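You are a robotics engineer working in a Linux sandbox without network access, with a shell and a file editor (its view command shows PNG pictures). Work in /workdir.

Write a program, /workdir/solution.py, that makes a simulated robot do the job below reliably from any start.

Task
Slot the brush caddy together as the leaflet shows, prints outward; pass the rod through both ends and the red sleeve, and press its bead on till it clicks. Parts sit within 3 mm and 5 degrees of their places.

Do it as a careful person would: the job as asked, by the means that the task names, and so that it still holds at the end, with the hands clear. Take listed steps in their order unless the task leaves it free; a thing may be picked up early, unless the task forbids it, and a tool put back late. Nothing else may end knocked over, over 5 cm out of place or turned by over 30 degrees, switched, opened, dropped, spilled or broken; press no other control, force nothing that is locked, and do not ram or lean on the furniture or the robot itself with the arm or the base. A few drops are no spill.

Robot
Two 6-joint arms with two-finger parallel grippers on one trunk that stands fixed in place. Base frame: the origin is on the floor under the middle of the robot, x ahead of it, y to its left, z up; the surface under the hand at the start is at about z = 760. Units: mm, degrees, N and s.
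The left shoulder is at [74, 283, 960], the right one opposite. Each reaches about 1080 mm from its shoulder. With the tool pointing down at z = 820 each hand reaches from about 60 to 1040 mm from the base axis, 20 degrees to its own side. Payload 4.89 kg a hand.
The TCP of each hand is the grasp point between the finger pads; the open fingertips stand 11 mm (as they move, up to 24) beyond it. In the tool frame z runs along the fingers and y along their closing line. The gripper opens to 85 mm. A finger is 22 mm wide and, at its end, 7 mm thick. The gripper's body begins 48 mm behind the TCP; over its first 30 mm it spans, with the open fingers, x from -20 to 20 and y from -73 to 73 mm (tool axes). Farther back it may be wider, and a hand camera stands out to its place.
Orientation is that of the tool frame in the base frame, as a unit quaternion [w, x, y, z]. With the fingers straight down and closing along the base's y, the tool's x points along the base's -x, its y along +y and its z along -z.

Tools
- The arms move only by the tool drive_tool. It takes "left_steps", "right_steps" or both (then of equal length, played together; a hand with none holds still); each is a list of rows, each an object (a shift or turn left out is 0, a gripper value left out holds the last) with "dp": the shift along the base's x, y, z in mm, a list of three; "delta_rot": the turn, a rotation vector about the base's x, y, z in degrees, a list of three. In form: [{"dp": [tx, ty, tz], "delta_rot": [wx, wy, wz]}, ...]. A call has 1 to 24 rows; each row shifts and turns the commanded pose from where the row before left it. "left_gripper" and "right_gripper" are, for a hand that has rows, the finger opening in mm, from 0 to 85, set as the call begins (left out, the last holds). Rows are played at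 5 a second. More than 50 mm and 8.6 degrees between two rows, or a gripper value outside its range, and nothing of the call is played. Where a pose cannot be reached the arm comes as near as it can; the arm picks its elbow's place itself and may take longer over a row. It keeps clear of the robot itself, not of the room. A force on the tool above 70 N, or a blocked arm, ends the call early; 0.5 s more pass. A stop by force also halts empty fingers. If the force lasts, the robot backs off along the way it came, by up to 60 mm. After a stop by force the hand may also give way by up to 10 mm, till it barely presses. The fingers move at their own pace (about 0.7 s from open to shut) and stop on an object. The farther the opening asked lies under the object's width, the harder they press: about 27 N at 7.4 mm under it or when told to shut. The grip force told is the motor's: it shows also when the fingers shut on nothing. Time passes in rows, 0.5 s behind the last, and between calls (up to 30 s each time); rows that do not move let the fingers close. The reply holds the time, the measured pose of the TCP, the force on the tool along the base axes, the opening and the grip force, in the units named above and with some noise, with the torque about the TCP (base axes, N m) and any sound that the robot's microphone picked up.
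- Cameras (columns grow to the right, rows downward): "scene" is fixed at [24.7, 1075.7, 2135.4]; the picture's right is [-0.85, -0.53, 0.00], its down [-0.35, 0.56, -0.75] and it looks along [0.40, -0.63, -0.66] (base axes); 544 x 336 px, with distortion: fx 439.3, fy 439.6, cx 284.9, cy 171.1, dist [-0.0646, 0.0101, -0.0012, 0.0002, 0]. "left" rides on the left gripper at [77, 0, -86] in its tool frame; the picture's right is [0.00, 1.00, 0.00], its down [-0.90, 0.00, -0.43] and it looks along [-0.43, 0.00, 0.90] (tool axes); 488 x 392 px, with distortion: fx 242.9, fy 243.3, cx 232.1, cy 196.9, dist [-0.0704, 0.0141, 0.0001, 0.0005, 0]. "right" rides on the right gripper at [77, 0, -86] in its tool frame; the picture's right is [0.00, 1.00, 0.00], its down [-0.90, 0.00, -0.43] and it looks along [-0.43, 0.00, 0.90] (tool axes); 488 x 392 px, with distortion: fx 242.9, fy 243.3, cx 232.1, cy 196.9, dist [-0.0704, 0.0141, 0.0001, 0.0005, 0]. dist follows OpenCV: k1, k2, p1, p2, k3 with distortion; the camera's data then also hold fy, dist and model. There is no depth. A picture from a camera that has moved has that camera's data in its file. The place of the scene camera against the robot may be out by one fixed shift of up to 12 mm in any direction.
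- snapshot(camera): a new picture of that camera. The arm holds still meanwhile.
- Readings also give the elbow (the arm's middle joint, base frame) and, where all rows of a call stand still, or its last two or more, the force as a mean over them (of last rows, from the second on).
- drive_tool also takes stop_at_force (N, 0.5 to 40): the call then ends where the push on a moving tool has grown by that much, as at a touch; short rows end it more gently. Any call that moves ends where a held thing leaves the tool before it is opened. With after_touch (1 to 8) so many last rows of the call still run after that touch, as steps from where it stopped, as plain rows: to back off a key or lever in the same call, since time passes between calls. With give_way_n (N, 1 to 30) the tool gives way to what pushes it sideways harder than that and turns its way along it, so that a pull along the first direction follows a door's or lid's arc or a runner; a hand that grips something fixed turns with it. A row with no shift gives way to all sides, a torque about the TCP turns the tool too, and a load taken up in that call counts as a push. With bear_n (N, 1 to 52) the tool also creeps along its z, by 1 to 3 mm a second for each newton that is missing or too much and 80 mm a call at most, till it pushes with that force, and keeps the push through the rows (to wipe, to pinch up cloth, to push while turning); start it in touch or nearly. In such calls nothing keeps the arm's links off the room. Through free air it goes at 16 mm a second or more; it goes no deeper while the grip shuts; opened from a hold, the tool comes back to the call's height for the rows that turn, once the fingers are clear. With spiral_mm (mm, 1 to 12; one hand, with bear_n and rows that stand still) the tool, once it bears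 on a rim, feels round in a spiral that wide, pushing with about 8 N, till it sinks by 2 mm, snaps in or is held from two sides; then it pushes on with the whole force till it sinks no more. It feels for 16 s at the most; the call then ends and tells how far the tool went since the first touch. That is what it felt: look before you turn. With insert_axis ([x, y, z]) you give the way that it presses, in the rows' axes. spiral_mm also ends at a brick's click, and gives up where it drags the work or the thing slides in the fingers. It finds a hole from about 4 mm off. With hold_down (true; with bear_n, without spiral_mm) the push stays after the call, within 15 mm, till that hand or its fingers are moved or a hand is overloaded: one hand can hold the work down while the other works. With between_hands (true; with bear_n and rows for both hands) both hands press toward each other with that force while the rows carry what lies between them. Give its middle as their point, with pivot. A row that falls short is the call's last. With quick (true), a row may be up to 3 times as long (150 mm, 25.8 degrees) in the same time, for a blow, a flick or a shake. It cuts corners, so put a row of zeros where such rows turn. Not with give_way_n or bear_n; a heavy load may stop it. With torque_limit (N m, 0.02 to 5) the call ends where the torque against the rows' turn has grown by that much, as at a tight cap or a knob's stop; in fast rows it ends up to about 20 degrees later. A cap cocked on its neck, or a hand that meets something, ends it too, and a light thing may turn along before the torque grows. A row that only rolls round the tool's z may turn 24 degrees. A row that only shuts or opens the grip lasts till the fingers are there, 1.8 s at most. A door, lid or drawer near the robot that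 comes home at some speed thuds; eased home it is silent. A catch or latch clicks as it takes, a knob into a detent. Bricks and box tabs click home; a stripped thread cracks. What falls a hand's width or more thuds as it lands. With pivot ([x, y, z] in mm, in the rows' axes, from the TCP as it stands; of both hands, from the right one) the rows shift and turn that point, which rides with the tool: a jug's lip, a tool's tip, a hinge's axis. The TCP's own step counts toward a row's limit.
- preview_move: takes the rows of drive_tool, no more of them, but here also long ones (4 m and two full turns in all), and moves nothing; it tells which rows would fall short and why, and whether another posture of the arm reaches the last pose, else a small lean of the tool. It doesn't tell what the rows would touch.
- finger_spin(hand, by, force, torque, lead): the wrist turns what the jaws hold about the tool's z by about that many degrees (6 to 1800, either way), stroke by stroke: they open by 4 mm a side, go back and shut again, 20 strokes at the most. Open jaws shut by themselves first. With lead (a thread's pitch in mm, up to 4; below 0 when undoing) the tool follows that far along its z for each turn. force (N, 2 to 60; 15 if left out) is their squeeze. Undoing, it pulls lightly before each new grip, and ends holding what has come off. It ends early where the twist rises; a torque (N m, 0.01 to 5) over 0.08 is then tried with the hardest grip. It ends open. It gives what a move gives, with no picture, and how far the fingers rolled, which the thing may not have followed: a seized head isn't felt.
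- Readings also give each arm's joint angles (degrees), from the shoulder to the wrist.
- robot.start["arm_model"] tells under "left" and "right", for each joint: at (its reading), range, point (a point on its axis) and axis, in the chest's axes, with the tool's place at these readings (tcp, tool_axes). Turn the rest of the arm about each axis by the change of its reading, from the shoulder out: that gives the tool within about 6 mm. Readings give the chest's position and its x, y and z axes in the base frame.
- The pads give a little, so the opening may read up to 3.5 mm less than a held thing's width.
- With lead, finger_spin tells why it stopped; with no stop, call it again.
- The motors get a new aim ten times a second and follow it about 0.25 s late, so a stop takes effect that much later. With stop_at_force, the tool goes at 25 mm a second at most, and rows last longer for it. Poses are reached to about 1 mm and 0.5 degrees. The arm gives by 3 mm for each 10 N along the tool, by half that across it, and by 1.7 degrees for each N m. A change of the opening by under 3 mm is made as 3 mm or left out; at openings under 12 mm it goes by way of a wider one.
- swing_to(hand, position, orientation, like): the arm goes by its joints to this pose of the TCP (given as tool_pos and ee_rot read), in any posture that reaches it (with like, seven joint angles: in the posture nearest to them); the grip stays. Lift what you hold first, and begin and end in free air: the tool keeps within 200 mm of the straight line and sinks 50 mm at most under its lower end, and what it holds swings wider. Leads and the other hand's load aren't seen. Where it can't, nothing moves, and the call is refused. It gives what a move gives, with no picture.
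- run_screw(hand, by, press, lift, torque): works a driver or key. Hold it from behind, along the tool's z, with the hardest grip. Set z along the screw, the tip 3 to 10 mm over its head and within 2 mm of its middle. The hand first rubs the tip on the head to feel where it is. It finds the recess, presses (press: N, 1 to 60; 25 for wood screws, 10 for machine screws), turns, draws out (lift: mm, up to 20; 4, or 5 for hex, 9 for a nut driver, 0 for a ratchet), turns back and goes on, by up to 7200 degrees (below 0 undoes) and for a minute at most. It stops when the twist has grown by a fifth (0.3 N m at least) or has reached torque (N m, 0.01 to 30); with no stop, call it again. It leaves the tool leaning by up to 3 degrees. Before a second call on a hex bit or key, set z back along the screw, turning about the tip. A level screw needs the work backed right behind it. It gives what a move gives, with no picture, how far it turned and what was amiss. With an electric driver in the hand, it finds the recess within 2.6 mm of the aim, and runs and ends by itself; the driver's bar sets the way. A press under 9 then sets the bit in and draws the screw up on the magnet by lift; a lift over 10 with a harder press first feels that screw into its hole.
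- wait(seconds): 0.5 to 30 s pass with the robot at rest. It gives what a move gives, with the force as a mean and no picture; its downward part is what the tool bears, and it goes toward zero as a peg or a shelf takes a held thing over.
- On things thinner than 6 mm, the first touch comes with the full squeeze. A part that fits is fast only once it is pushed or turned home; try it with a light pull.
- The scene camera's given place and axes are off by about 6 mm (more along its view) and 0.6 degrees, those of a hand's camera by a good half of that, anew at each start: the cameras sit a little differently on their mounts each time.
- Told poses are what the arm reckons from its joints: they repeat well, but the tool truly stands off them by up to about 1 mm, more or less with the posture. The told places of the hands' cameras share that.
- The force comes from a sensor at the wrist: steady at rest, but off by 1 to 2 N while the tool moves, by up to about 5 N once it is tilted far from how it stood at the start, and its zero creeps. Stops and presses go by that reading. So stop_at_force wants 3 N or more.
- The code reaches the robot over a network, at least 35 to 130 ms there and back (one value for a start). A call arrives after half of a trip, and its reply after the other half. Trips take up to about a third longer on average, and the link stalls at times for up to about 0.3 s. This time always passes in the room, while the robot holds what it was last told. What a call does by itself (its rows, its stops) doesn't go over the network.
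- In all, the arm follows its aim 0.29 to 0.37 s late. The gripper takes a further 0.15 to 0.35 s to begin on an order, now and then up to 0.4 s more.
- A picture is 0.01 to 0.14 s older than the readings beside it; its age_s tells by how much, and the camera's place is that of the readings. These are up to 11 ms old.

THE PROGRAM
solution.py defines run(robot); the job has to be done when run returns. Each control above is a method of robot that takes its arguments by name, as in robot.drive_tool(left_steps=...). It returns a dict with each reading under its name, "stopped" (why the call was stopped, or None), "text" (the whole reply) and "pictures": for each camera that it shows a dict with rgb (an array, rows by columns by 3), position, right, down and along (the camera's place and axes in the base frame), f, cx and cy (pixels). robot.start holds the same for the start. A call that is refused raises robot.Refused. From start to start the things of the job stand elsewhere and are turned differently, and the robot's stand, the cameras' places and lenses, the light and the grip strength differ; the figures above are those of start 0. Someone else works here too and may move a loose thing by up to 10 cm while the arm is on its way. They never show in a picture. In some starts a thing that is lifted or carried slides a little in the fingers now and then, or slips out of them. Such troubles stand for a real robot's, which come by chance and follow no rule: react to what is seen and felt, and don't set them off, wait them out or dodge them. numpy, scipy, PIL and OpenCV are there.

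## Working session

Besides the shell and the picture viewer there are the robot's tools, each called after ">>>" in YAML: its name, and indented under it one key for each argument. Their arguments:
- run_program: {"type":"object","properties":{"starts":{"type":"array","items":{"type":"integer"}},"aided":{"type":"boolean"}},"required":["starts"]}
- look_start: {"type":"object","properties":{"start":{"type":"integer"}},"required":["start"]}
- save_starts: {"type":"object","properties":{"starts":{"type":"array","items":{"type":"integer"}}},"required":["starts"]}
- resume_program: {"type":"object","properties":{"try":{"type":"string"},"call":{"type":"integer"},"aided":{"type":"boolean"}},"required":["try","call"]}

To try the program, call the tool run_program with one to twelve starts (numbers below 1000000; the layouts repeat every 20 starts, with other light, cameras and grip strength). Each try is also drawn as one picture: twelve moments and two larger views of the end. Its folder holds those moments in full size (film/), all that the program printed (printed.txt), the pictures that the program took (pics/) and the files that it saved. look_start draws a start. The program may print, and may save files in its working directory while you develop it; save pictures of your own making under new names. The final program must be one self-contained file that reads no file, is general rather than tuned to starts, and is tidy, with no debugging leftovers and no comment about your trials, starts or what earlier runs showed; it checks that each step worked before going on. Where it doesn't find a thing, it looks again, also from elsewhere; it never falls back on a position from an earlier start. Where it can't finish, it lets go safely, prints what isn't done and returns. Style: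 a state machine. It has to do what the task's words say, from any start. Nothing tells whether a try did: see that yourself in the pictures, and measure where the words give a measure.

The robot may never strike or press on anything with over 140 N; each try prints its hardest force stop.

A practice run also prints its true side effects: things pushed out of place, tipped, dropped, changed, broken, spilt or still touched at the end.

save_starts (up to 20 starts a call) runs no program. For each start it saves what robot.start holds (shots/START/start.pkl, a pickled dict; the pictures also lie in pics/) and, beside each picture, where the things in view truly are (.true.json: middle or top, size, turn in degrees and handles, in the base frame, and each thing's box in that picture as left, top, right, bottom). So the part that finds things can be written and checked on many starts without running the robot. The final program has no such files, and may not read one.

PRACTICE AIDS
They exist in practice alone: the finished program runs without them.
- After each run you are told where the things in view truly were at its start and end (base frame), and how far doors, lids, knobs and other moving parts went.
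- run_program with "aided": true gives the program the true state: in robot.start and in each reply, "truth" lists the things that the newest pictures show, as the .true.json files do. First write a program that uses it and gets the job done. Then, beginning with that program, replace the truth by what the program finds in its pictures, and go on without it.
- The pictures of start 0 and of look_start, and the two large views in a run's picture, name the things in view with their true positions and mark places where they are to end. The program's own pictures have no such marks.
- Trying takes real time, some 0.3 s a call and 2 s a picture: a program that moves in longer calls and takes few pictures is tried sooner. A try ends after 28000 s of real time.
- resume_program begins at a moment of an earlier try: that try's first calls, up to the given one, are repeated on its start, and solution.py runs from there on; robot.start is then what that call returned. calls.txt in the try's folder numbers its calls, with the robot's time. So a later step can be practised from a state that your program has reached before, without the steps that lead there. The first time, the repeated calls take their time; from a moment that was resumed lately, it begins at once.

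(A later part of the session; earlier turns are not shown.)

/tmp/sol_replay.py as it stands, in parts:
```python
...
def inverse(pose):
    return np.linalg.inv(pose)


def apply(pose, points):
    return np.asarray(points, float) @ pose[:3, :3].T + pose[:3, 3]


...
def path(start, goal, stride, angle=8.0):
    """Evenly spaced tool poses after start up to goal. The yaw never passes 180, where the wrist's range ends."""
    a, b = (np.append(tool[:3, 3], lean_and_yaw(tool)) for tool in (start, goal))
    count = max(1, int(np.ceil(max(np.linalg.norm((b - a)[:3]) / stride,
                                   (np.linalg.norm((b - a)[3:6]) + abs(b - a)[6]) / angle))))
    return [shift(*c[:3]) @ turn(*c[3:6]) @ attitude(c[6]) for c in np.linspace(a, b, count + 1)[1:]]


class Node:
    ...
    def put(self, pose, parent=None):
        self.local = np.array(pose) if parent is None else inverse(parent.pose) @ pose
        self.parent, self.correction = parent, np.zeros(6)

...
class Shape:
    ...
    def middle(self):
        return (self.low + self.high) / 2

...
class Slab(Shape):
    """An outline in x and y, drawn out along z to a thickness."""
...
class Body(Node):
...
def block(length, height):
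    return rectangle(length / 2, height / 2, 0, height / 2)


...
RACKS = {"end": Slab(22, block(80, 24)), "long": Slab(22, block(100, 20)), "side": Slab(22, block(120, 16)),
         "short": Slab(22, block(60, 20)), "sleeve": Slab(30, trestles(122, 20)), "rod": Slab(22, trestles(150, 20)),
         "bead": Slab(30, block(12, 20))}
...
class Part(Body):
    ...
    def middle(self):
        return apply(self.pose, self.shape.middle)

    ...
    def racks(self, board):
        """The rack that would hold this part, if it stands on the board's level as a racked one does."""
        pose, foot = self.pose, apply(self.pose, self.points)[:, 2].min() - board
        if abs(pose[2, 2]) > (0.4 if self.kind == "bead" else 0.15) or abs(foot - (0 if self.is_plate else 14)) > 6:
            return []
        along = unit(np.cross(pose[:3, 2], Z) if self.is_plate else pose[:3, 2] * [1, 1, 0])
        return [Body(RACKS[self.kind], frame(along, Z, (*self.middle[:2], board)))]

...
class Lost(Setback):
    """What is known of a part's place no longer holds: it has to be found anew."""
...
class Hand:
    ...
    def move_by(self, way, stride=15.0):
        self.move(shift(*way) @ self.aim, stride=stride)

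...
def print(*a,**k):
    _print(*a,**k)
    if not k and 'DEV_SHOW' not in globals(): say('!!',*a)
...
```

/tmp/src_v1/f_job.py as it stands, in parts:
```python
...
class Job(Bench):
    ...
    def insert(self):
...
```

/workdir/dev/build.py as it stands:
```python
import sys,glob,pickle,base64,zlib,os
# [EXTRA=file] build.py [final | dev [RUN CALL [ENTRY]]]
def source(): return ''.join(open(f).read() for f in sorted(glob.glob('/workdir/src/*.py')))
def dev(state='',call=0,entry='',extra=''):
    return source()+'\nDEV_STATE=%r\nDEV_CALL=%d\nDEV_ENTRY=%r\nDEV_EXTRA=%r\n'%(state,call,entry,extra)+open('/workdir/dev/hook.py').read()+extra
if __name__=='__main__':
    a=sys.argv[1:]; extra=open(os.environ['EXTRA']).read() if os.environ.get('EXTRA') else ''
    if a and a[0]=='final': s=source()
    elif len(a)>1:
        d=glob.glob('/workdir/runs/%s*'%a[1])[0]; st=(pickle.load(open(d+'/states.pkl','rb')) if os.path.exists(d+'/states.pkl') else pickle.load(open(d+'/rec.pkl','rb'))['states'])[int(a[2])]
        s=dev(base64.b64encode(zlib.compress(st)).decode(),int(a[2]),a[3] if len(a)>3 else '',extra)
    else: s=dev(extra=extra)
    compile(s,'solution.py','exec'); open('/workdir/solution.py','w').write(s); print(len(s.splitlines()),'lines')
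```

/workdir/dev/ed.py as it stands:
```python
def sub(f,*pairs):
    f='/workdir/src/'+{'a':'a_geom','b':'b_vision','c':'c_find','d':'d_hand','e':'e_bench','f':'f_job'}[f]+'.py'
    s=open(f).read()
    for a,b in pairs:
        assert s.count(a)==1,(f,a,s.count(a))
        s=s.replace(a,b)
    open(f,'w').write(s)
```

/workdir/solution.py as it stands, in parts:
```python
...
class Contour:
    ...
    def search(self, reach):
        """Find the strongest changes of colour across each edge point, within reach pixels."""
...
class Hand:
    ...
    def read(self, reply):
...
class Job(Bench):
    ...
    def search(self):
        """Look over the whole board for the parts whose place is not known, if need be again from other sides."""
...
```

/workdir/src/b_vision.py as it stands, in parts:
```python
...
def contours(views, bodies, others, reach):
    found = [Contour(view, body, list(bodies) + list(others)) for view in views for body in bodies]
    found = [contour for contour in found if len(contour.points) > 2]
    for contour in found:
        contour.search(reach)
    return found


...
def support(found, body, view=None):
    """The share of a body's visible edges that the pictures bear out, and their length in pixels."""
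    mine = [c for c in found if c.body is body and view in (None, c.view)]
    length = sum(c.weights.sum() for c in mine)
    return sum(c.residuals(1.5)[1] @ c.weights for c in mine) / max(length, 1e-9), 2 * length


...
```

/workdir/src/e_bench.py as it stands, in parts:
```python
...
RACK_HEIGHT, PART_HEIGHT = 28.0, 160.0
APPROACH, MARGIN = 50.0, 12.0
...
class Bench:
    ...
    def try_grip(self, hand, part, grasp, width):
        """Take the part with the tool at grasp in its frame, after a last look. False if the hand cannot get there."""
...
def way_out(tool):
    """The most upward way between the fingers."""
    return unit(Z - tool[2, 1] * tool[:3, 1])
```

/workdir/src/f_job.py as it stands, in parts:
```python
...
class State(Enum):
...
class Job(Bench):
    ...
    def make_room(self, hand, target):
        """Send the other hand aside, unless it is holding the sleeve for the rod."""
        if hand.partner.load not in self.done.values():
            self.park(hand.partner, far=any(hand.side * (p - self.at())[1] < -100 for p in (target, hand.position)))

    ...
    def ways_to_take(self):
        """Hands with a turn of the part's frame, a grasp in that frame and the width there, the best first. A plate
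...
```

>>> run_program:
  starts: [41,43]

```text
start 41: the program ran to its end; ended at 1478 s after 919 calls; force stops 0; side effects: none; picture: runs/026_start41/film.png
truly, at the start (base frame, mm): berry end panel middle [550.0, 225.0, 878.0], turned -90.0 degrees; berry end panel middle [490.0, 225.0, 878.0], turned -90.0 degrees; long divider middle [475.0, -240.0, 833.0], turned -90.0 degrees; flower side panel middle [575.0, -240.0, 832.0], turned -90.0 degrees; flower side panel middle [525.0, -240.0, 832.0], turned -90.0 degrees; short divider middle [540.0, 360.0, 828.0], turned -90.0 degrees; short divider middle [485.0, 360.0, 828.0], turned -90.0 degrees; short divider middle [430.0, 360.0, 828.0], turned -90.0 degrees; handle sleeve middle [422.0, -240.0, 825.0], turned 5.0 degrees; handle rod middle [369.0, -236.0, 827.0], turned 180.0 degrees; handle bead middle [415.0, 222.0, 825.0], turned 91.0 degrees; felt block middle [725.0, 155.0, 774.0], turned -55.0 degrees; wax tin middle [750.0, 245.0, 770.0], turned -90.0 degrees; mixing cup middle [732.0, 358.0, 795.0], turned -90.0 degrees; caddy floor middle [470.0, 20.0, 806.0], turned -90.0 degrees; caddy work board middle [470.0, 20.0, 793.0], turned -90.0 degrees
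truly, at the end (base frame, mm): berry end panel middle [470.0, -65.0, 879.0], turned 0.0 degrees; berry end panel middle [470.0, 105.0, 879.0], turned -180.0 degrees; long divider middle [470.0, 20.0, 834.0], turned -90.0 degrees; flower side panel middle [515.0, 20.0, 844.0], turned 90.0 degrees; flower side panel middle [425.0, 20.0, 844.0], turned -90.0 degrees; short divider middle [470.0, -22.0, 840.0], turned 0.0 degrees; short divider middle [470.0, 20.0, 840.0], turned 0.0 degrees; short divider middle [469.0, 63.0, 840.0], turned 0.0 degrees; handle sleeve middle [470.0, 21.0, 938.0], turned -2.0 degrees; handle rod middle [470.0, 14.0, 939.0], turned -180.0 degrees; handle bead middle [470.0, 119.0, 939.0], turned 178.0 degrees; drying box door middle [801.0, -226.0, 887.0], turned to 0.0 degrees (shut 0.0, open 110.0); caddy floor middle [470.0, 20.0, 806.0], turned -90.0 degrees; mixing cup middle [732.0, 358.0, 795.0], turned -90.0 degrees; caddy work board middle [470.0, 20.0, 793.0], turned -90.0 degrees; paint cup middle [720.0, 450.0, 790.0], turned -90.0 degrees
truly, parts that move: drying box door turns from 0 (shut) to 110 (open) degrees: 0 at the start, 0 to 0 on the way, 0 at the end; drying box knob turns from -35 (shut) to 35 (open) degrees: -35 at the start, -35 to -35 on the way, -35 at the end
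FAULT line_up_plate left end
Setback in LINE_UP_PLATE (left end): the floor is no longer where it was
FAULT pick long divider
Setback in PICK (long divider): the long is not to be seen where it should be
FAULT line_up_plate near side
Setback in LINE_UP_PLATE (near side): the side is forced lost
FAULT line_up_plate left short divider
Setback in LINE_UP_PLATE (left short divider): the short is forced lost
FAULT hold_sleeve sleeve
Setback in HOLD_SLEEVE (sleeve): the sleeve is forced lost
FAULT thread_rod rod
Setback in THREAD_ROD (rod): the rod is forced lost
FAULT offer_bead bead
Setback in OFFER_BEAD (bead): the bead is forced lost
The caddy is together.
END #919 t=1478 cpu=218

start 43: the program ran to its end; ended at 1120 s after 723 calls; force stops 0; side effects: none; picture: runs/026_start43/film.png
truly, at the start (base frame, mm): berry end panel middle [650.0, 225.0, 878.0], turned -90.0 degrees; berry end panel middle [590.0, 225.0, 878.0], turned -90.0 degrees; long divider middle [575.0, -240.0, 833.0], turned -90.0 degrees; flower side panel middle [675.0, -240.0, 832.0], turned -90.0 degrees; flower side panel middle [625.0, -240.0, 832.0], turned -90.0 degrees; short divider middle [640.0, 360.0, 828.0], turned -90.0 degrees; short divider middle [585.0, 360.0, 828.0], turned -90.0 degrees; short divider middle [530.0, 360.0, 828.0], turned -90.0 degrees; handle sleeve middle [522.0, -240.0, 825.0], turned 5.0 degrees; handle rod middle [469.0, -236.0, 827.0], turned 180.0 degrees; handle bead middle [515.0, 222.0, 825.0], turned 91.0 degrees; caddy floor middle [570.0, 20.0, 806.0], turned -90.0 degrees; caddy work board middle [570.0, 20.0, 793.0], turned -90.0 degrees; drying box door middle [901.0, -226.0, 887.0], turned to 0.0 degrees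 (shut 0.0, open 110.0); leaflet middle [1030.0, -265.0, 1133.0], turned -90.0 degrees
truly, at the end (base frame, mm): berry end panel middle [570.0, -65.0, 879.0], turned 0.0 degrees; berry end panel middle [570.0, 105.0, 879.0], turned -180.0 degrees; long divider middle [570.0, 19.0, 834.0], turned -90.0 degrees; flower side panel middle [615.0, 20.0, 844.0], turned 90.0 degrees; flower side panel middle [525.0, 20.0, 844.0], turned -90.0 degrees; short divider middle [640.0, 360.0, 828.0], turned -90.0 degrees; short divider middle [585.0, 360.0, 828.0], turned -90.0 degrees; short divider middle [554.0, 360.0, 818.0], turned -90.0 degrees; handle sleeve middle [522.0, -240.0, 825.0], turned 28.0 degrees; handle rod middle [469.0, -236.0, 827.0], turned 180.0 degrees; handle bead middle [515.0, 221.0, 825.0], turned -90.0 degrees; drying box door middle [901.0, -226.0, 887.0], turned to 0.0 degrees (shut 0.0, open 110.0); caddy floor middle [570.0, 20.0, 806.0], turned -90.0 degrees; caddy work board middle [570.0, 20.0, 793.0], turned -90.0 degrees; drying box knob middle [894.0, -404.0, 840.0], turned to -35.0 degrees (shut -35.0, open 35.0); drying box plug middle [820.0, -598.0, 920.0], turned 180.0 degrees
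truly, parts that move: drying box door turns from 0 (shut) to 110 (open) degrees: 0 at the start, 0 to 0 on the way, 0 at the end; drying box knob turns from -35 (shut) to 35 (open) degrees: -35 at the start, -35 to -35 on the way, -35 at the end
FAULT line_up_plate left end
Setback in LINE_UP_PLATE (left end): the floor is no longer where it was
FAULT pick long divider
Setback in PICK (long divider): the long is not to be seen where it should be
FAULT line_up_plate near side
Setback in LINE_UP_PLATE (near side): the side is forced lost
FAULT line_up_plate left short divider
Setback in LINE_UP_PLATE (left short divider): the short is forced lost
Setback in PICK (left short divider): the short lies where the fingers cannot get at it
Setback in PICK (left short divider): the short lies where the fingers cannot get at it
Setback in PICK (left short divider): the short lies where the fingers cannot get at it
Setback in PICK (left short divider): the short lies where the fingers cannot get at it
Setback in PICK (left short divider): the short lies where the fingers cannot get at it
Not done: left short divider, middle short divider, right short divider, sleeve, rod, bead
END #723 t=1120 cpu=155
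```

```bash
cd /workdir && grep -n "" runs/026_start43/log.txt | sed -n '/left short divider/,$p' | cut -c1-220 | head -70; ls runs/026_start43 runs/026_start43/film
```

```text
106:[pick] left short divider #423 t=669 cpu=99
107:   L #429 short d[-0.3  0.5  0. ] r[0.1 0.3 0.1] 0.95  (M70 0.95/292 | M71 0.96/293)
108:   feel #431 left [ -0.3   0.  -50. ] 6N left 0.3 F[1.  3.2 3.3]
109:!! FAULT line_up_plate left short divider
110:!! Setback in LINE_UP_PLATE (left short divider): the short is forced lost
111:[put_back] left short divider #436 t=690 cpu=100
112:   feel #439 left [  -0.    -0.  -153.4] 4N left 118.4 F[1.2 2.5 4.9]
113:[search] left short divider #441 t=698 cpu=101
114:   M72 #495  | floor 0.89/4694
115:   F short 0.88 0.79 [-16.1 339.6   6.4] y [ 1.  0. -0.] z [0. 0. 1.]
116:[pick] left short divider #495 t=773 cpu=111
117:!! Setback in PICK (left short divider): the short lies where the fingers cannot get at it
118:[search] left short divider #499 t=786 cpu=111
119:   M73 #551  | floor 0.89/4821
120:   F short 0.88 0.80 [-16.1 339.6   6.1] y [ 1.  0. -0.] z [0. 0. 1.]
121:[pick] left short divider #551 t=856 cpu=122
122:!! Setback in PICK (left short divider): the short lies where the fingers cannot get at it
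123:[search] left short divider #555 t=870 cpu=122
124:   M74 #607  | floor 0.89/4664
125:   F short 0.88 0.79 [-16.1 339.5   6.1] y [ 1.  0. -0.] z [0. 0. 1.]
126:[pick] left short divider #607 t=940 cpu=133
127:!! Setback in PICK (left short divider): the short lies where the fingers cannot get at it
128:[search] left short divider #611 t=954 cpu=133
129:   M75 #663  | floor 0.88/4693
130:   F short 0.87 0.79 [-16.2 339.5   6.1] y [1. 0. 0.] z [-0.  0.  1.]
131:[pick] left short divider #663 t=1024 cpu=143
132:!! Setback in PICK (left short divider): the short lies where the fingers cannot get at it
133:[search] left short divider #667 t=1037 cpu=144
134:   M76 #719  | floor 0.88/4788
135:   F short 0.87 0.79 [-16.  339.5   6.1] y [ 1.  0. -0.] z [0. 0. 1.]
136:[pick] left short divider #719 t=1107 cpu=154
137:!! Setback in PICK (left short divider): the short lies where the fingers cannot get at it
138:[leave] left short divider #723 t=1120 cpu=155
139:!! Not done: left short divider, middle short divider, right short divider, sleeve, rod, bead
140:!! END #723 t=1120 cpu=155
runs/026_start43:
calls.txt
film
film.png
log.txt
pics
printed.txt
rec.pkl
solution.py

runs/026_start43/film:
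00_0s.png
01_36s.png
02_73s.png
03_112s.png
04_192s.png
05_271s.png
06_375s.png
07_517s.png
08_712s.png
09_832s.png
10_975s.png
11_1120s.png
```

View /workdir/runs/026_start43/film.png

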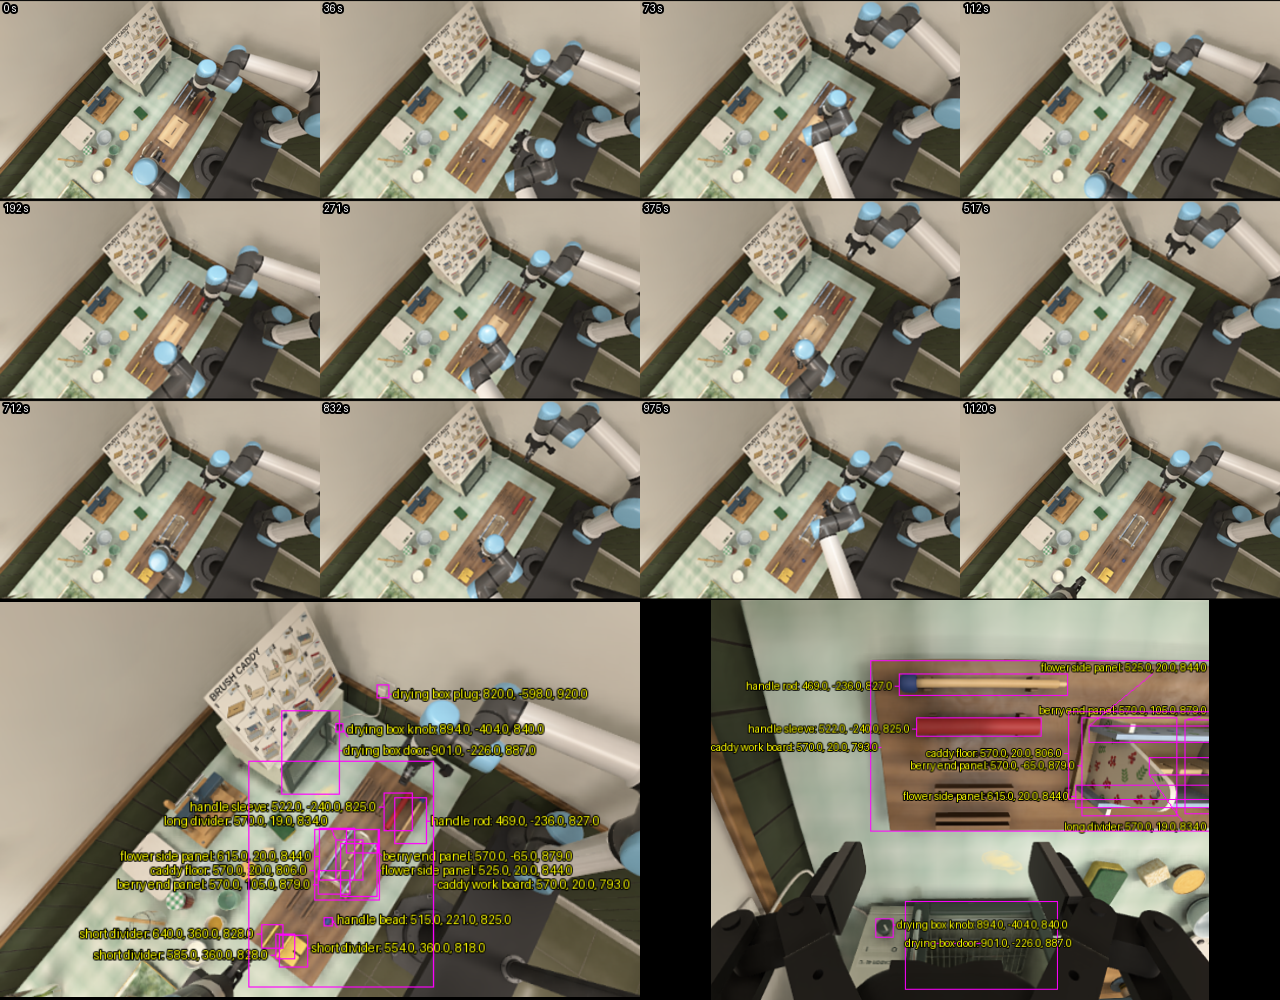

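```bash
cd /workdir && cp -r src /tmp/src_c7a && cat dev/ed.py && PYTHONPATH=dev python - <<'E'
from ed import sub
sub('f',
('''        free = [part for part in self.parts if part.kind == step.kind and part not in self.done.values()]
        self.part = min(free, key=lambda part: (part.parent is None, len(part.racks(self.board_top)), part.middle[0]))
''','''        self.part = self.candidates()[0]
'''),
('''    def choose(self):
''','''    def candidates(self):
        """The parts that would do for the step: first one that is under way, then those that are off their racks."""
        free = [part for part in self.parts if part.kind == self.step.kind and part not in self.done.values()]
        return sorted(free, key=lambda part: (part.parent is None, len(part.racks(self.board_top)), part.middle[0]))

    def choose(self):
'''),
('''    def ways_to_take(self):
        """Hands with a turn of the part's frame, a grasp in that frame and the width there, the best first. A plate
        that cannot be taken as it is to be held is taken in any other way."""
        part, step = self.part, self.step
''','''    def ways_to_take(self, part):
        """Hands with a turn of the part's frame, a grasp in that frame and the width there, the best first. A plate
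        that cannot be taken as it is to be held is taken in any other way."""
        step = self.step
'''),
('''        part, pose = self.part, self.part.pose
        for hand, symmetry, grasp, width in list(self.ways_to_take()):
            part.put(pose @ symmetry)
            self.make_room(hand, part.middle)
            if self.try_grip(hand, part, grasp, width):
                hand.move_by((RACK_HEIGHT + MARGIN + 1) * way_out(hand.aim), stride=12.0)
                return State.CHOOSE
        raise Lost(part, "lies where the fingers cannot get at it")
''','''        for part in self.candidates():
            pose = part.pose
            for hand, symmetry, grasp, width in list(self.ways_to_take(part)):
                part.put(pose @ symmetry)
                self.make_room(hand, part.middle)
                if self.try_grip(hand, part, grasp, width):
                    hand.move_by((RACK_HEIGHT + MARGIN + 1) * way_out(hand.aim), stride=12.0)
                    return State.CHOOSE
        raise Lost(self.part, "lies where the fingers cannot get at it")
'''))
E
python dev/build.py dev 026_start43 495
```

```text
def sub(f,*pairs):
    f='/workdir/src/'+{'a':'a_geom','b':'b_vision','c':'c_find','d':'d_hand','e':'e_bench','f':'f_job'}[f]+'.py'
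    s=open(f).read()
    for a,b in pairs:
        assert s.count(a)==1,(f,a,s.count(a))
        s=s.replace(a,b)
    open(f,'w').write(s)
1947 lines
```

>>> resume_program:
  try: "026_start43"
  call: 495

```text
start 43: the program ran to its end; ended at 1334 s after 356 calls; force stops 0; side effects: none; picture: runs/027_start43/film.png
truly, at the start (base frame, mm): berry end panel middle [650.0, 225.0, 878.0], turned -90.0 degrees; berry end panel middle [590.0, 225.0, 878.0], turned -90.0 degrees; long divider middle [575.0, -240.0, 833.0], turned -90.0 degrees; flower side panel middle [675.0, -240.0, 832.0], turned -90.0 degrees; flower side panel middle [625.0, -240.0, 832.0], turned -90.0 degrees; short divider middle [640.0, 360.0, 828.0], turned -90.0 degrees; short divider middle [585.0, 360.0, 828.0], turned -90.0 degrees; short divider middle [530.0, 360.0, 828.0], turned -90.0 degrees; handle sleeve middle [522.0, -240.0, 825.0], turned 5.0 degrees; handle rod middle [469.0, -236.0, 827.0], turned 180.0 degrees; handle bead middle [515.0, 222.0, 825.0], turned 91.0 degrees; caddy floor middle [570.0, 20.0, 806.0], turned -90.0 degrees; caddy work board middle [570.0, 20.0, 793.0], turned -90.0 degrees; drying box door middle [901.0, -226.0, 887.0], turned to 0.0 degrees (shut 0.0, open 110.0); leaflet middle [1030.0, -265.0, 1133.0], turned -90.0 degrees
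truly, at the end (base frame, mm): berry end panel middle [570.0, -65.0, 879.0], turned 0.0 degrees; berry end panel middle [570.0, 105.0, 879.0], turned -180.0 degrees; long divider middle [570.0, 20.0, 834.0], turned -90.0 degrees; flower side panel middle [615.0, 20.0, 844.0], turned 90.0 degrees; flower side panel middle [525.0, 20.0, 844.0], turned -90.0 degrees; short divider middle [570.0, 21.0, 840.0], turned 0.0 degrees; short divider middle [571.0, 62.0, 840.0], turned 0.0 degrees; short divider middle [552.0, 359.0, 818.0], turned -89.0 degrees; handle sleeve middle [522.0, -240.0, 825.0], turned -175.0 degrees; handle rod middle [469.0, -236.0, 827.0], turned 180.0 degrees; handle bead middle [515.0, 221.0, 825.0], turned -90.0 degrees; drying box door middle [901.0, -226.0, 887.0], turned to 0.0 degrees (shut 0.0, open 110.0); caddy floor middle [570.0, 20.0, 806.0], turned -90.0 degrees; caddy work board middle [570.0, 20.0, 793.0], turned -90.0 degrees; drying box knob middle [894.0, -404.0, 840.0], turned to -35.0 degrees (shut -35.0, open 35.0); drying box plug middle [820.0, -598.0, 920.0], turned 180.0 degrees
truly, parts that move: drying box door turns from 0 (shut) to 110 (open) degrees: 0 at the start, 0 to 0 on the way, 0 at the end; drying box knob turns from -35 (shut) to 35 (open) degrees: -35 at the start, -35 to -35 on the way, -35 at the end
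Setback in PICK (right short divider): the short lies where the fingers cannot get at it
Setback in PICK (right short divider): the short lies where the fingers cannot get at it
Setback in PICK (right short divider): the short lies where the fingers cannot get at it
Setback in PICK (right short divider): the short lies where the fingers cannot get at it
Setback in PICK (right short divider): the short lies where the fingers cannot get at it
Setback in PICK (right short divider): the short lies where the fingers cannot get at it
Not done: right short divider, sleeve, rod, bead
END #851 t=1334 cpu=78
```

```bash
cd /workdir && cat dev/replay.py && grep -n "search\|M[0-9]* #" runs/027_start43/log.txt | tail -20 | cut -c1-150
```

```text
import sys,glob,pickle,numpy as np,base64,zlib
sys.path.insert(0,'/workdir/dev'); import build,vis
# replay.py RUN [from=CALL] [show=k,k] [stop=k] [crop=..] [sc=..]
o=dict(a.split('=') for a in sys.argv[2:]); run=glob.glob('/workdir/runs/%s*'%sys.argv[1])[0]
R=pickle.load(open(run+'/rec.pkl','rb')); log=R['log']; state,call,entry=R['state'],R['call'],R['entry']
if 'from' in o:
    n=int(o['from']); log=[log[0]]+log[1+n-call:]; call=n; entry=''; state=base64.b64encode(zlib.compress(R['states'][n])).decode()
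class Done(BaseException): pass
class Robot:
    class Refused(Exception): pass
    start=log[0][2]; i=0
    def __getattr__(s,name):
        def f(**kw):
            s.i+=1
            if s.i>=len(log) or log[s.i][0]!=name: print('replay diverges at',s.i+call,name); raise Done
            if isinstance(log[s.i][2],str): raise s.Refused(log[s.i][2])
            return log[s.i][2]
        return f
G=vis.G; G['__name__']='sol'; ims=[]; show=[int(k) for k in o.get('show','').split(',') if k]
def DEV_SHOW(k,views,found,job):
    if k in show:
        for v in views: ims.append(vis.overlay(v,found,sc=float(o.get('sc',2)),crop=int(o.get('crop',0)),gain=float(o.get('gain',1.2))))
    G['last']=(views,found,job)
    if k>=int(o.get('stop',max(show) if show else 1e9)): raise Done
G['DEV_SHOW']=DEV_SHOW
open('/tmp/sol_replay.py','w').write(build.dev(state,call,entry,R.get('extra','')))
exec(compile(build.dev(state,call,entry,R.get('extra','')),'/tmp/sol_replay.py','exec'),G)
if 'pre' in o: exec(open(o['pre']).read(),G)
try: G['run'](Robot())
except Done: pass
if ims: vis.sheet(ims,int(o.get('cols',2)))
if 'post' in o: exec(open(o['post']).read(),G)
if 'save' in o: pickle.dump(G['_states'],open(run+'/states.pkl','wb'))
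6:   M3 #514  | floor 0.86/413
18:   M12 #550  | floor 0.77/734
27:[search] right short divider #571 t=914 cpu=22
28:   M19 #623  | floor 0.89/4662
32:[search] right short divider #627 t=999 cpu=34
33:   M20 #679  | floor 0.89/4637
37:[search] right short divider #683 t=1084 cpu=46
38:   M21 #735  | floor 0.89/4775
42:[search] right short divider #739 t=1169 cpu=58
43:   M22 #791  | floor 0.89/4636
47:[search] right short divider #795 t=1252 cpu=68
48:   M23 #847  | floor 0.89/4774
```

```bash
cd /workdir && cat dev/vis.py | head -40; cat > /tmp/post_racks.py <<'E'
views,found,job=last
print(len(views),len(job.racks))
import sys; sys.path.insert(0,'/workdir/dev'); import vis
for rack in job.racks:
    kind=[k for k,v in RACKS.items() if v is rack.shape][0]
    L=rack.shape.high[0]*2; H=rack.shape.high[1]; T=rack.shape.half*2
    res=[]
    if kind in('sleeve','rod','bead'): continue
    for dl,h,t in product((0,),range(10,28,1),(18,20,22,24)):
        b=Body(Slab(t,block(L+dl,h)),rack.pose)
        f=contours(views,[b],[p for p in job.parts],2)
        res.append((round(support(f,b)[0],2),L+dl,h,t))
    print(kind,apply(inverse(job.caddy.pose),rack.pose[:3,3]).round(),(L,H,T),sorted(res)[::-1][:5])
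E
OMP_NUM_THREADS=1 timeout 550 python dev/replay.py 027_start43 from=571 stop=1 post=/tmp/post_racks.py 2>&1 | tail -14
```

```text
import sys,pickle,numpy as np,cv2,glob
G={}
def load(upto='z'):
    src=''.join(open(f).read() for f in sorted(glob.glob('/workdir/src/*.py')) if f.split('/')[-1][0]<=upto)
    exec(compile(src,'all','exec'),G); return G
def overlay(view,found,sc=3,crop=None,gain=1.0):
    im=cv2.resize(np.clip(view.rgb*gain,0,255).astype(np.uint8),None,fx=sc,fy=sc,interpolation=cv2.INTER_CUBIC)
    allp=[]
    for c in found:
        if c.view is not view: continue
        px=view.project(G['apply'](c.body.pose,c.points))[0]; m,t,_,_=c.residuals(1.5); allp.append(px)
        for p,tt,w in zip(px,t,c.weights):
            col=(0,255,0) if tt>.5 else (255,0,255)
            if w<.3: col=(0,160,255)
            cv2.circle(im,tuple(np.round(((p+.5)*sc-.5)).astype(int)),1 if sc>=3 else 0,col,-1)
    if crop and allp:
        a=np.vstack(allp);lo=np.maximum(a.min(0)-crop,0)*sc;hi=(a.max(0)+crop)*sc
        im=im[int(lo[1]):int(hi[1]),int(lo[0]):int(hi[0])]
    return np.ascontiguousarray(im[::-1,::-1])
def sheet(ims,cols,path='/tmp/a.png'):
    rows=[]
    for i in range(0,len(ims),cols):
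        r=ims[i:i+cols];h=max(x.shape[0] for x in r)
        rows.append(np.hstack([np.pad(x,((0,h-x.shape[0]+3),(0,3),(0,0))) for x in r]))
    w=max(r.shape[1] for r in rows)
    cv2.imwrite(path,np.vstack([np.pad(r,((0,0),(0,w-r.shape[1]),(0,0))) for r in rows])[...,::-1])
def rectv(v,T,ur,vr,sc,outl=(),gain=1.2):
    U,W=np.meshgrid(np.arange(ur[0],ur[1],1/sc),np.arange(vr[1],vr[0],-1/sc))
    im=np.clip(v.sample(v.project(G['apply'](T,np.stack([U,W,0*U],-1)))[0],interpolation=cv2.INTER_CUBIC)*gain,0,255).astype(np.uint8)
    for o in outl:
        o=np.array(o,float)
        for a,b in zip(o,np.roll(o,-1,0)):
            for t in np.linspace(0,1,max(2,int(np.linalg.norm(b-a)*.7))):
                p=a+(b-a)*t;cv2.circle(im,(int(round((p[0]-ur[0])*sc)),int(round((vr[1]-p[1])*sc))),1,(0,255,0),-1)
    return im
def face(v,b,sc=5,gain=1.2,ur=None,vr=None):
    e=G['apply'](G['inverse'](b.pose),v.pose[:3,3]);s=b.shape
    return rectv(v,b.pose@G['shift'](0,0,np.sign(e[2])*s.half),ur or (s.low[0]-6,s.high[0]+6),vr or (s.low[1]-6,s.high[1]+6),sc,s.outlines,gain)
[search] right short divider #571 t=0 cpu=1
   M1 #623  | floor 0.89/4662
END #623 t=985 cpu=5
15 11
end [ 80. 205. -12.] (np.float64(80.0), np.float64(24.0), 22.0) [(np.float64(0.73), np.float64(80.0), 25, 24), (np.float64(0.73), np.float64(80.0), 24, 22), (np.float64(0.72), np.float64(80.0), 24, 24), (np.float64(0.7), np.float64(80.0), 25, 22), (np.float64(0.69), np.float64(80.0), 26, 24)]
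end [ 20. 205. -12.] (np.float64(80.0), np.float64(24.0), 22.0) [(np.float64(0.79), np.float64(80.0), 25, 22), (np.float64(0.77), np.float64(80.0), 24, 22), (np.float64(0.75), np.float64(80.0), 26, 22), (np.float64(0.74), np.float64(80.0), 23, 22), (np.float64(0.68), np.float64(80.0), 27, 22)]
side [ 104. -260.  -12.] (np.float64(120.0), np.float64(16.0), 22.0) [(np.float64(0.86), np.float64(120.0), 18, 22), (np.float64(0.84), np.float64(120.0), 17, 22), (np.float64(0.8), np.float64(120.0), 19, 22), (np.float64(0.75), np.float64(120.0), 16, 22), (np.float64(0.73), np.float64(120.0), 20, 22)]
side [  54. -260.  -12.] (np.float64(120.0), np.float64(16.0), 22.0) [(np.float64(0.8), np.float64(120.0), 18, 22), (np.float64(0.78), np.float64(120.0), 19, 22), (np.float64(0.74), np.float64(120.0), 17, 22), (np.float64(0.71), np.float64(120.0), 20, 22), (np.float64(0.66), np.float64(120.0), 16, 22)]
short [ 71. 340. -12.] (np.float64(60.0), np.float64(20.0), 22.0) [(np.float64(0.74), np.float64(60.0), 13, 22), (np.float64(0.73), np.float64(60.0), 12, 22), (np.float64(0.7), np.float64(60.0), 12, 24), (np.float64(0.69), np.float64(60.0), 13, 24), (np.float64(0.67), np.float64(60.0), 14, 22)]
short [ 16. 340. -12.] (np.float64(60.0), np.float64(20.0), 22.0) [(np.float64(0.38), np.float64(60.0), 13, 22), (np.float64(0.37), np.float64(60.0), 15, 20), (np.float64(0.37), np.float64(60.0), 14, 22), (np.float64(0.37), np.float64(60.0), 14, 20), (np.float64(0.37), np.float64(60.0), 13, 20)]
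short [-39. 340. -12.] (np.float64(60.0), np.float64(20.0), 22.0) [(np.float64(0.41), np.float64(60.0), 15, 24), (np.float64(0.41), np.float64(60.0), 14, 24), (np.float64(0.39), np.float64(60.0), 16, 24), (np.float64(0.39), np.float64(60.0), 13, 24), (np.float64(0.38), np.float64(60.0), 13, 22)]
long [   4. -259.  -12.] (np.float64(100.0), np.float64(20.0), 22.0) [(np.float64(0.86), np.float64(100.0), 22, 22), (np.float64(0.83), np.float64(100.0), 23, 22), (np.float64(0.81), np.float64(100.0), 21, 22), (np.float64(0.76), np.float64(100.0), 24, 22), (np.float64(0.74), np.float64(100.0), 20, 22)]
```

```bash
cd /workdir && PYTHONPATH=dev python - <<'E'
from ed import sub
sub('a',
('''RACKS = {"end": Slab(22, block(80, 24)), "long": Slab(22, block(100, 20)), "side": Slab(22, block(120, 16)),
         "short": Slab(22, block(60, 20)),''','''RACKS = {"end": Slab(22, block(80, 25)), "long": Slab(22, block(100, 22)), "side": Slab(22, block(120, 18)),
         "short": Slab(22, block(60, 15)),'''))
E
grep -n "^\[" runs/027_start43/log.txt | head -12; python dev/build.py dev 027_start43 623; head -5 runs/027_start43/calls.txt | cut -c1-150; tail -2 runs/027_start43/calls.txt | cut -c1-150
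```

```text
1:[pick] left short divider #495 t=0 cpu=1
4:[line_up_plate] left short divider #508 t=794 cpu=3
9:[insert_plate] left short divider #519 t=816 cpu=8
11:[check_plate] left short divider #523 t=826 cpu=8
13:[pick] middle short divider #531 t=835 cpu=11
16:[line_up_plate] middle short divider #544 t=860 cpu=12
21:[insert_plate] middle short divider #555 t=882 cpu=19
23:[check_plate] middle short divider #559 t=894 cpu=19
25:[pick] right short divider #567 t=904 cpu=22
27:[search] right short divider #571 t=914 cpu=22
30:[pick] right short divider #623 t=985 cpu=34
32:[search] right short divider #627 t=999 cpu=34
1947 lines
1 1.8 s drive_tool
2 3.7 s drive_tool
3 3.7 s snapshot
4 3.9 s preview_move
5 6.2 s drive_tool
850 1331.7 s preview_move
851 1334.3 s drive_tool
```

>>> resume_program:
  try: "027_start43"
  call: 623

```text
start 43: the program ran to its end; ended at 1280 s after 183 calls; force stops 0; side effects: none; picture: runs/028_start43/film.png
truly, at the start (base frame, mm): berry end panel middle [650.0, 225.0, 878.0], turned -90.0 degrees; berry end panel middle [590.0, 225.0, 878.0], turned -90.0 degrees; long divider middle [575.0, -240.0, 833.0], turned -90.0 degrees; flower side panel middle [675.0, -240.0, 832.0], turned -90.0 degrees; flower side panel middle [625.0, -240.0, 832.0], turned -90.0 degrees; short divider middle [640.0, 360.0, 828.0], turned -90.0 degrees; short divider middle [585.0, 360.0, 828.0], turned -90.0 degrees; short divider middle [530.0, 360.0, 828.0], turned -90.0 degrees; handle sleeve middle [522.0, -240.0, 825.0], turned 5.0 degrees; handle rod middle [469.0, -236.0, 827.0], turned 180.0 degrees; handle bead middle [515.0, 222.0, 825.0], turned 91.0 degrees; caddy floor middle [570.0, 20.0,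 806.0], turned -90.0 degrees; caddy work board middle [570.0, 20.0, 793.0], turned -90.0 degrees; drying box door middle [901.0, -226.0, 887.0], turned to 0.0 degrees (shut 0.0, open 110.0); leaflet middle [1030.0, -265.0, 1133.0], turned -90.0 degrees
truly, at the end (base frame, mm): berry end panel middle [570.0, -64.0, 879.0], turned 0.0 degrees; berry end panel middle [570.0, 105.0, 879.0], turned -180.0 degrees; long divider middle [570.0, 20.0, 834.0], turned -90.0 degrees; flower side panel middle [615.0, 20.0, 844.0], turned 90.0 degrees; flower side panel middle [525.0, 20.0, 844.0], turned -90.0 degrees; short divider middle [571.0, 21.0, 840.0], turned 0.0 degrees; short divider middle [571.0, 62.0, 840.0], turned 0.0 degrees; short divider middle [570.0, -22.0, 840.0], turned -180.0 degrees; handle sleeve middle [571.0, 21.0, 938.0], turned 20.0 degrees; handle rod middle [571.0, 14.0, 939.0], turned -180.0 degrees; handle bead middle [570.0, 120.0, 939.0], turned 2.0 degrees; drying box door middle [901.0, -226.0, 887.0], turned to 0.0 degrees (shut 0.0, open 110.0); caddy floor middle [570.0, 20.0, 806.0], turned -90.0 degrees; mixing cup middle [832.0, 358.0, 795.0], turned -90.0 degrees; caddy work board middle [570.0, 20.0, 793.0], turned -90.0 degrees; paint cup middle [820.0, 450.0, 790.0], turned -90.0 degrees
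truly, parts that move: drying box door turns from 0 (shut) to 110 (open) degrees: 0 at the start, 0 to 0 on the way, 0 at the end; drying box knob turns from -35 (shut) to 35 (open) degrees: -35 at the start, -35 to -35 on the way, -35 at the end
The caddy is together.
END #806 t=1280 cpu=37
```

```bash
cd /workdir && python dev/build.py final && python - <<'E'
import ast,re,collections
s=open('solution.py').read(); t=ast.parse(s)
names=collections.Counter(re.findall(r'[A-Za-z_][A-Za-z_0-9]*',s))
defs=set()
for n in ast.walk(t):
    if isinstance(n,(ast.FunctionDef,ast.ClassDef)): defs.add(n.name)
    elif isinstance(n,ast.alias): defs.add(n.asname or n.name)
    elif isinstance(n,ast.Name) and isinstance(n.ctx,ast.Store): defs.add(n.id)
    elif isinstance(n,ast.Attribute) and isinstance(n.ctx,ast.Store): defs.add(n.attr)
print('once:',[d for d in defs if names[d]==1 and names[d.upper()]==0])
# unused locals / args
for f in ast.walk(t):
    if isinstance(f,ast.FunctionDef):
        st={n.id for n in ast.walk(f) if isinstance(n,ast.Name) and isinstance(n.ctx,ast.Store)}|{a.arg for a in f.args.args}
        ld={n.id for n in ast.walk(f) if isinstance(n,ast.Name) and isinstance(n.ctx,ast.Load)}
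        u=st-ld-{'_','self'}
        if u: print(f.name,u)
# attributes stored but never loaded
st={n.attr for n in ast.walk(t) if isinstance(n,ast.Attribute) and isinstance(n.ctx,ast.Store)}
ld={n.attr for n in ast.walk(t) if isinstance(n,ast.Attribute) and isinstance(n.ctx,ast.Load)}
print('attrs',st-ld)
print('long',[i+1 for i,l in enumerate(s.splitlines()) if len(l)>120])
print([l for l in s.splitlines() if re.search(r'\b(open\(|truth|debug|TODO|start \d|trial run)',l)])
E
grep -n "#" solution.py | grep -v "\-\-\-\-"
```

```text
1837 lines
once: []
explain {'voters'}
attrs set()
long []
[]
23:# Poses
117:# Shapes
319:# The kit. A plate's x runs along it, its y upward from the level of the floor's top, and its z out of the print.
320:# The round parts have z along their bore: from the rod's head to its tip, and out of the bead's hole.
349:# The hand, in its tool frame
388:# Fitting the shapes' edges to pictures
592:# Finding things
597:# Samples of each paint from the shade to full light, as tints less the tint of the floor's top
909:# The arms
1094:# The work place: what is known to stand where, and moving, measuring and gripping among it
1096:# Standard deviations of poses: three shifts and three turns, in the thing's own axes
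1294:# The leaflet's steps, in the caddy's frame
1380:# Where a plate that lies flat is taken by its edges: x, y, the closing line's angle from x, and the width there
1426:# The state machine. Each state is the method of its name and returns the next one. After a setback the job goes on
1427:# from CHOOSE, which takes up the first step that is not done at the point where it stands.
1483:    # Finding the work
1541:    # Fetching a part
1623:    # Plates
1681:    # The handle
1799:    # The endgrep: warning: stray \ before -
grep: warning: stray \ before -
grep: warning: stray \ before -
```

```bash
cd /workdir && OMP_NUM_THREADS=1 timeout 500 python dev/mock.py 470 20 VERB=0 2>&1 | tail -2; python dev/build.py final
```

```text
     no view right (10, 40, 300) 16
The caddy is together.
1837 lines
```

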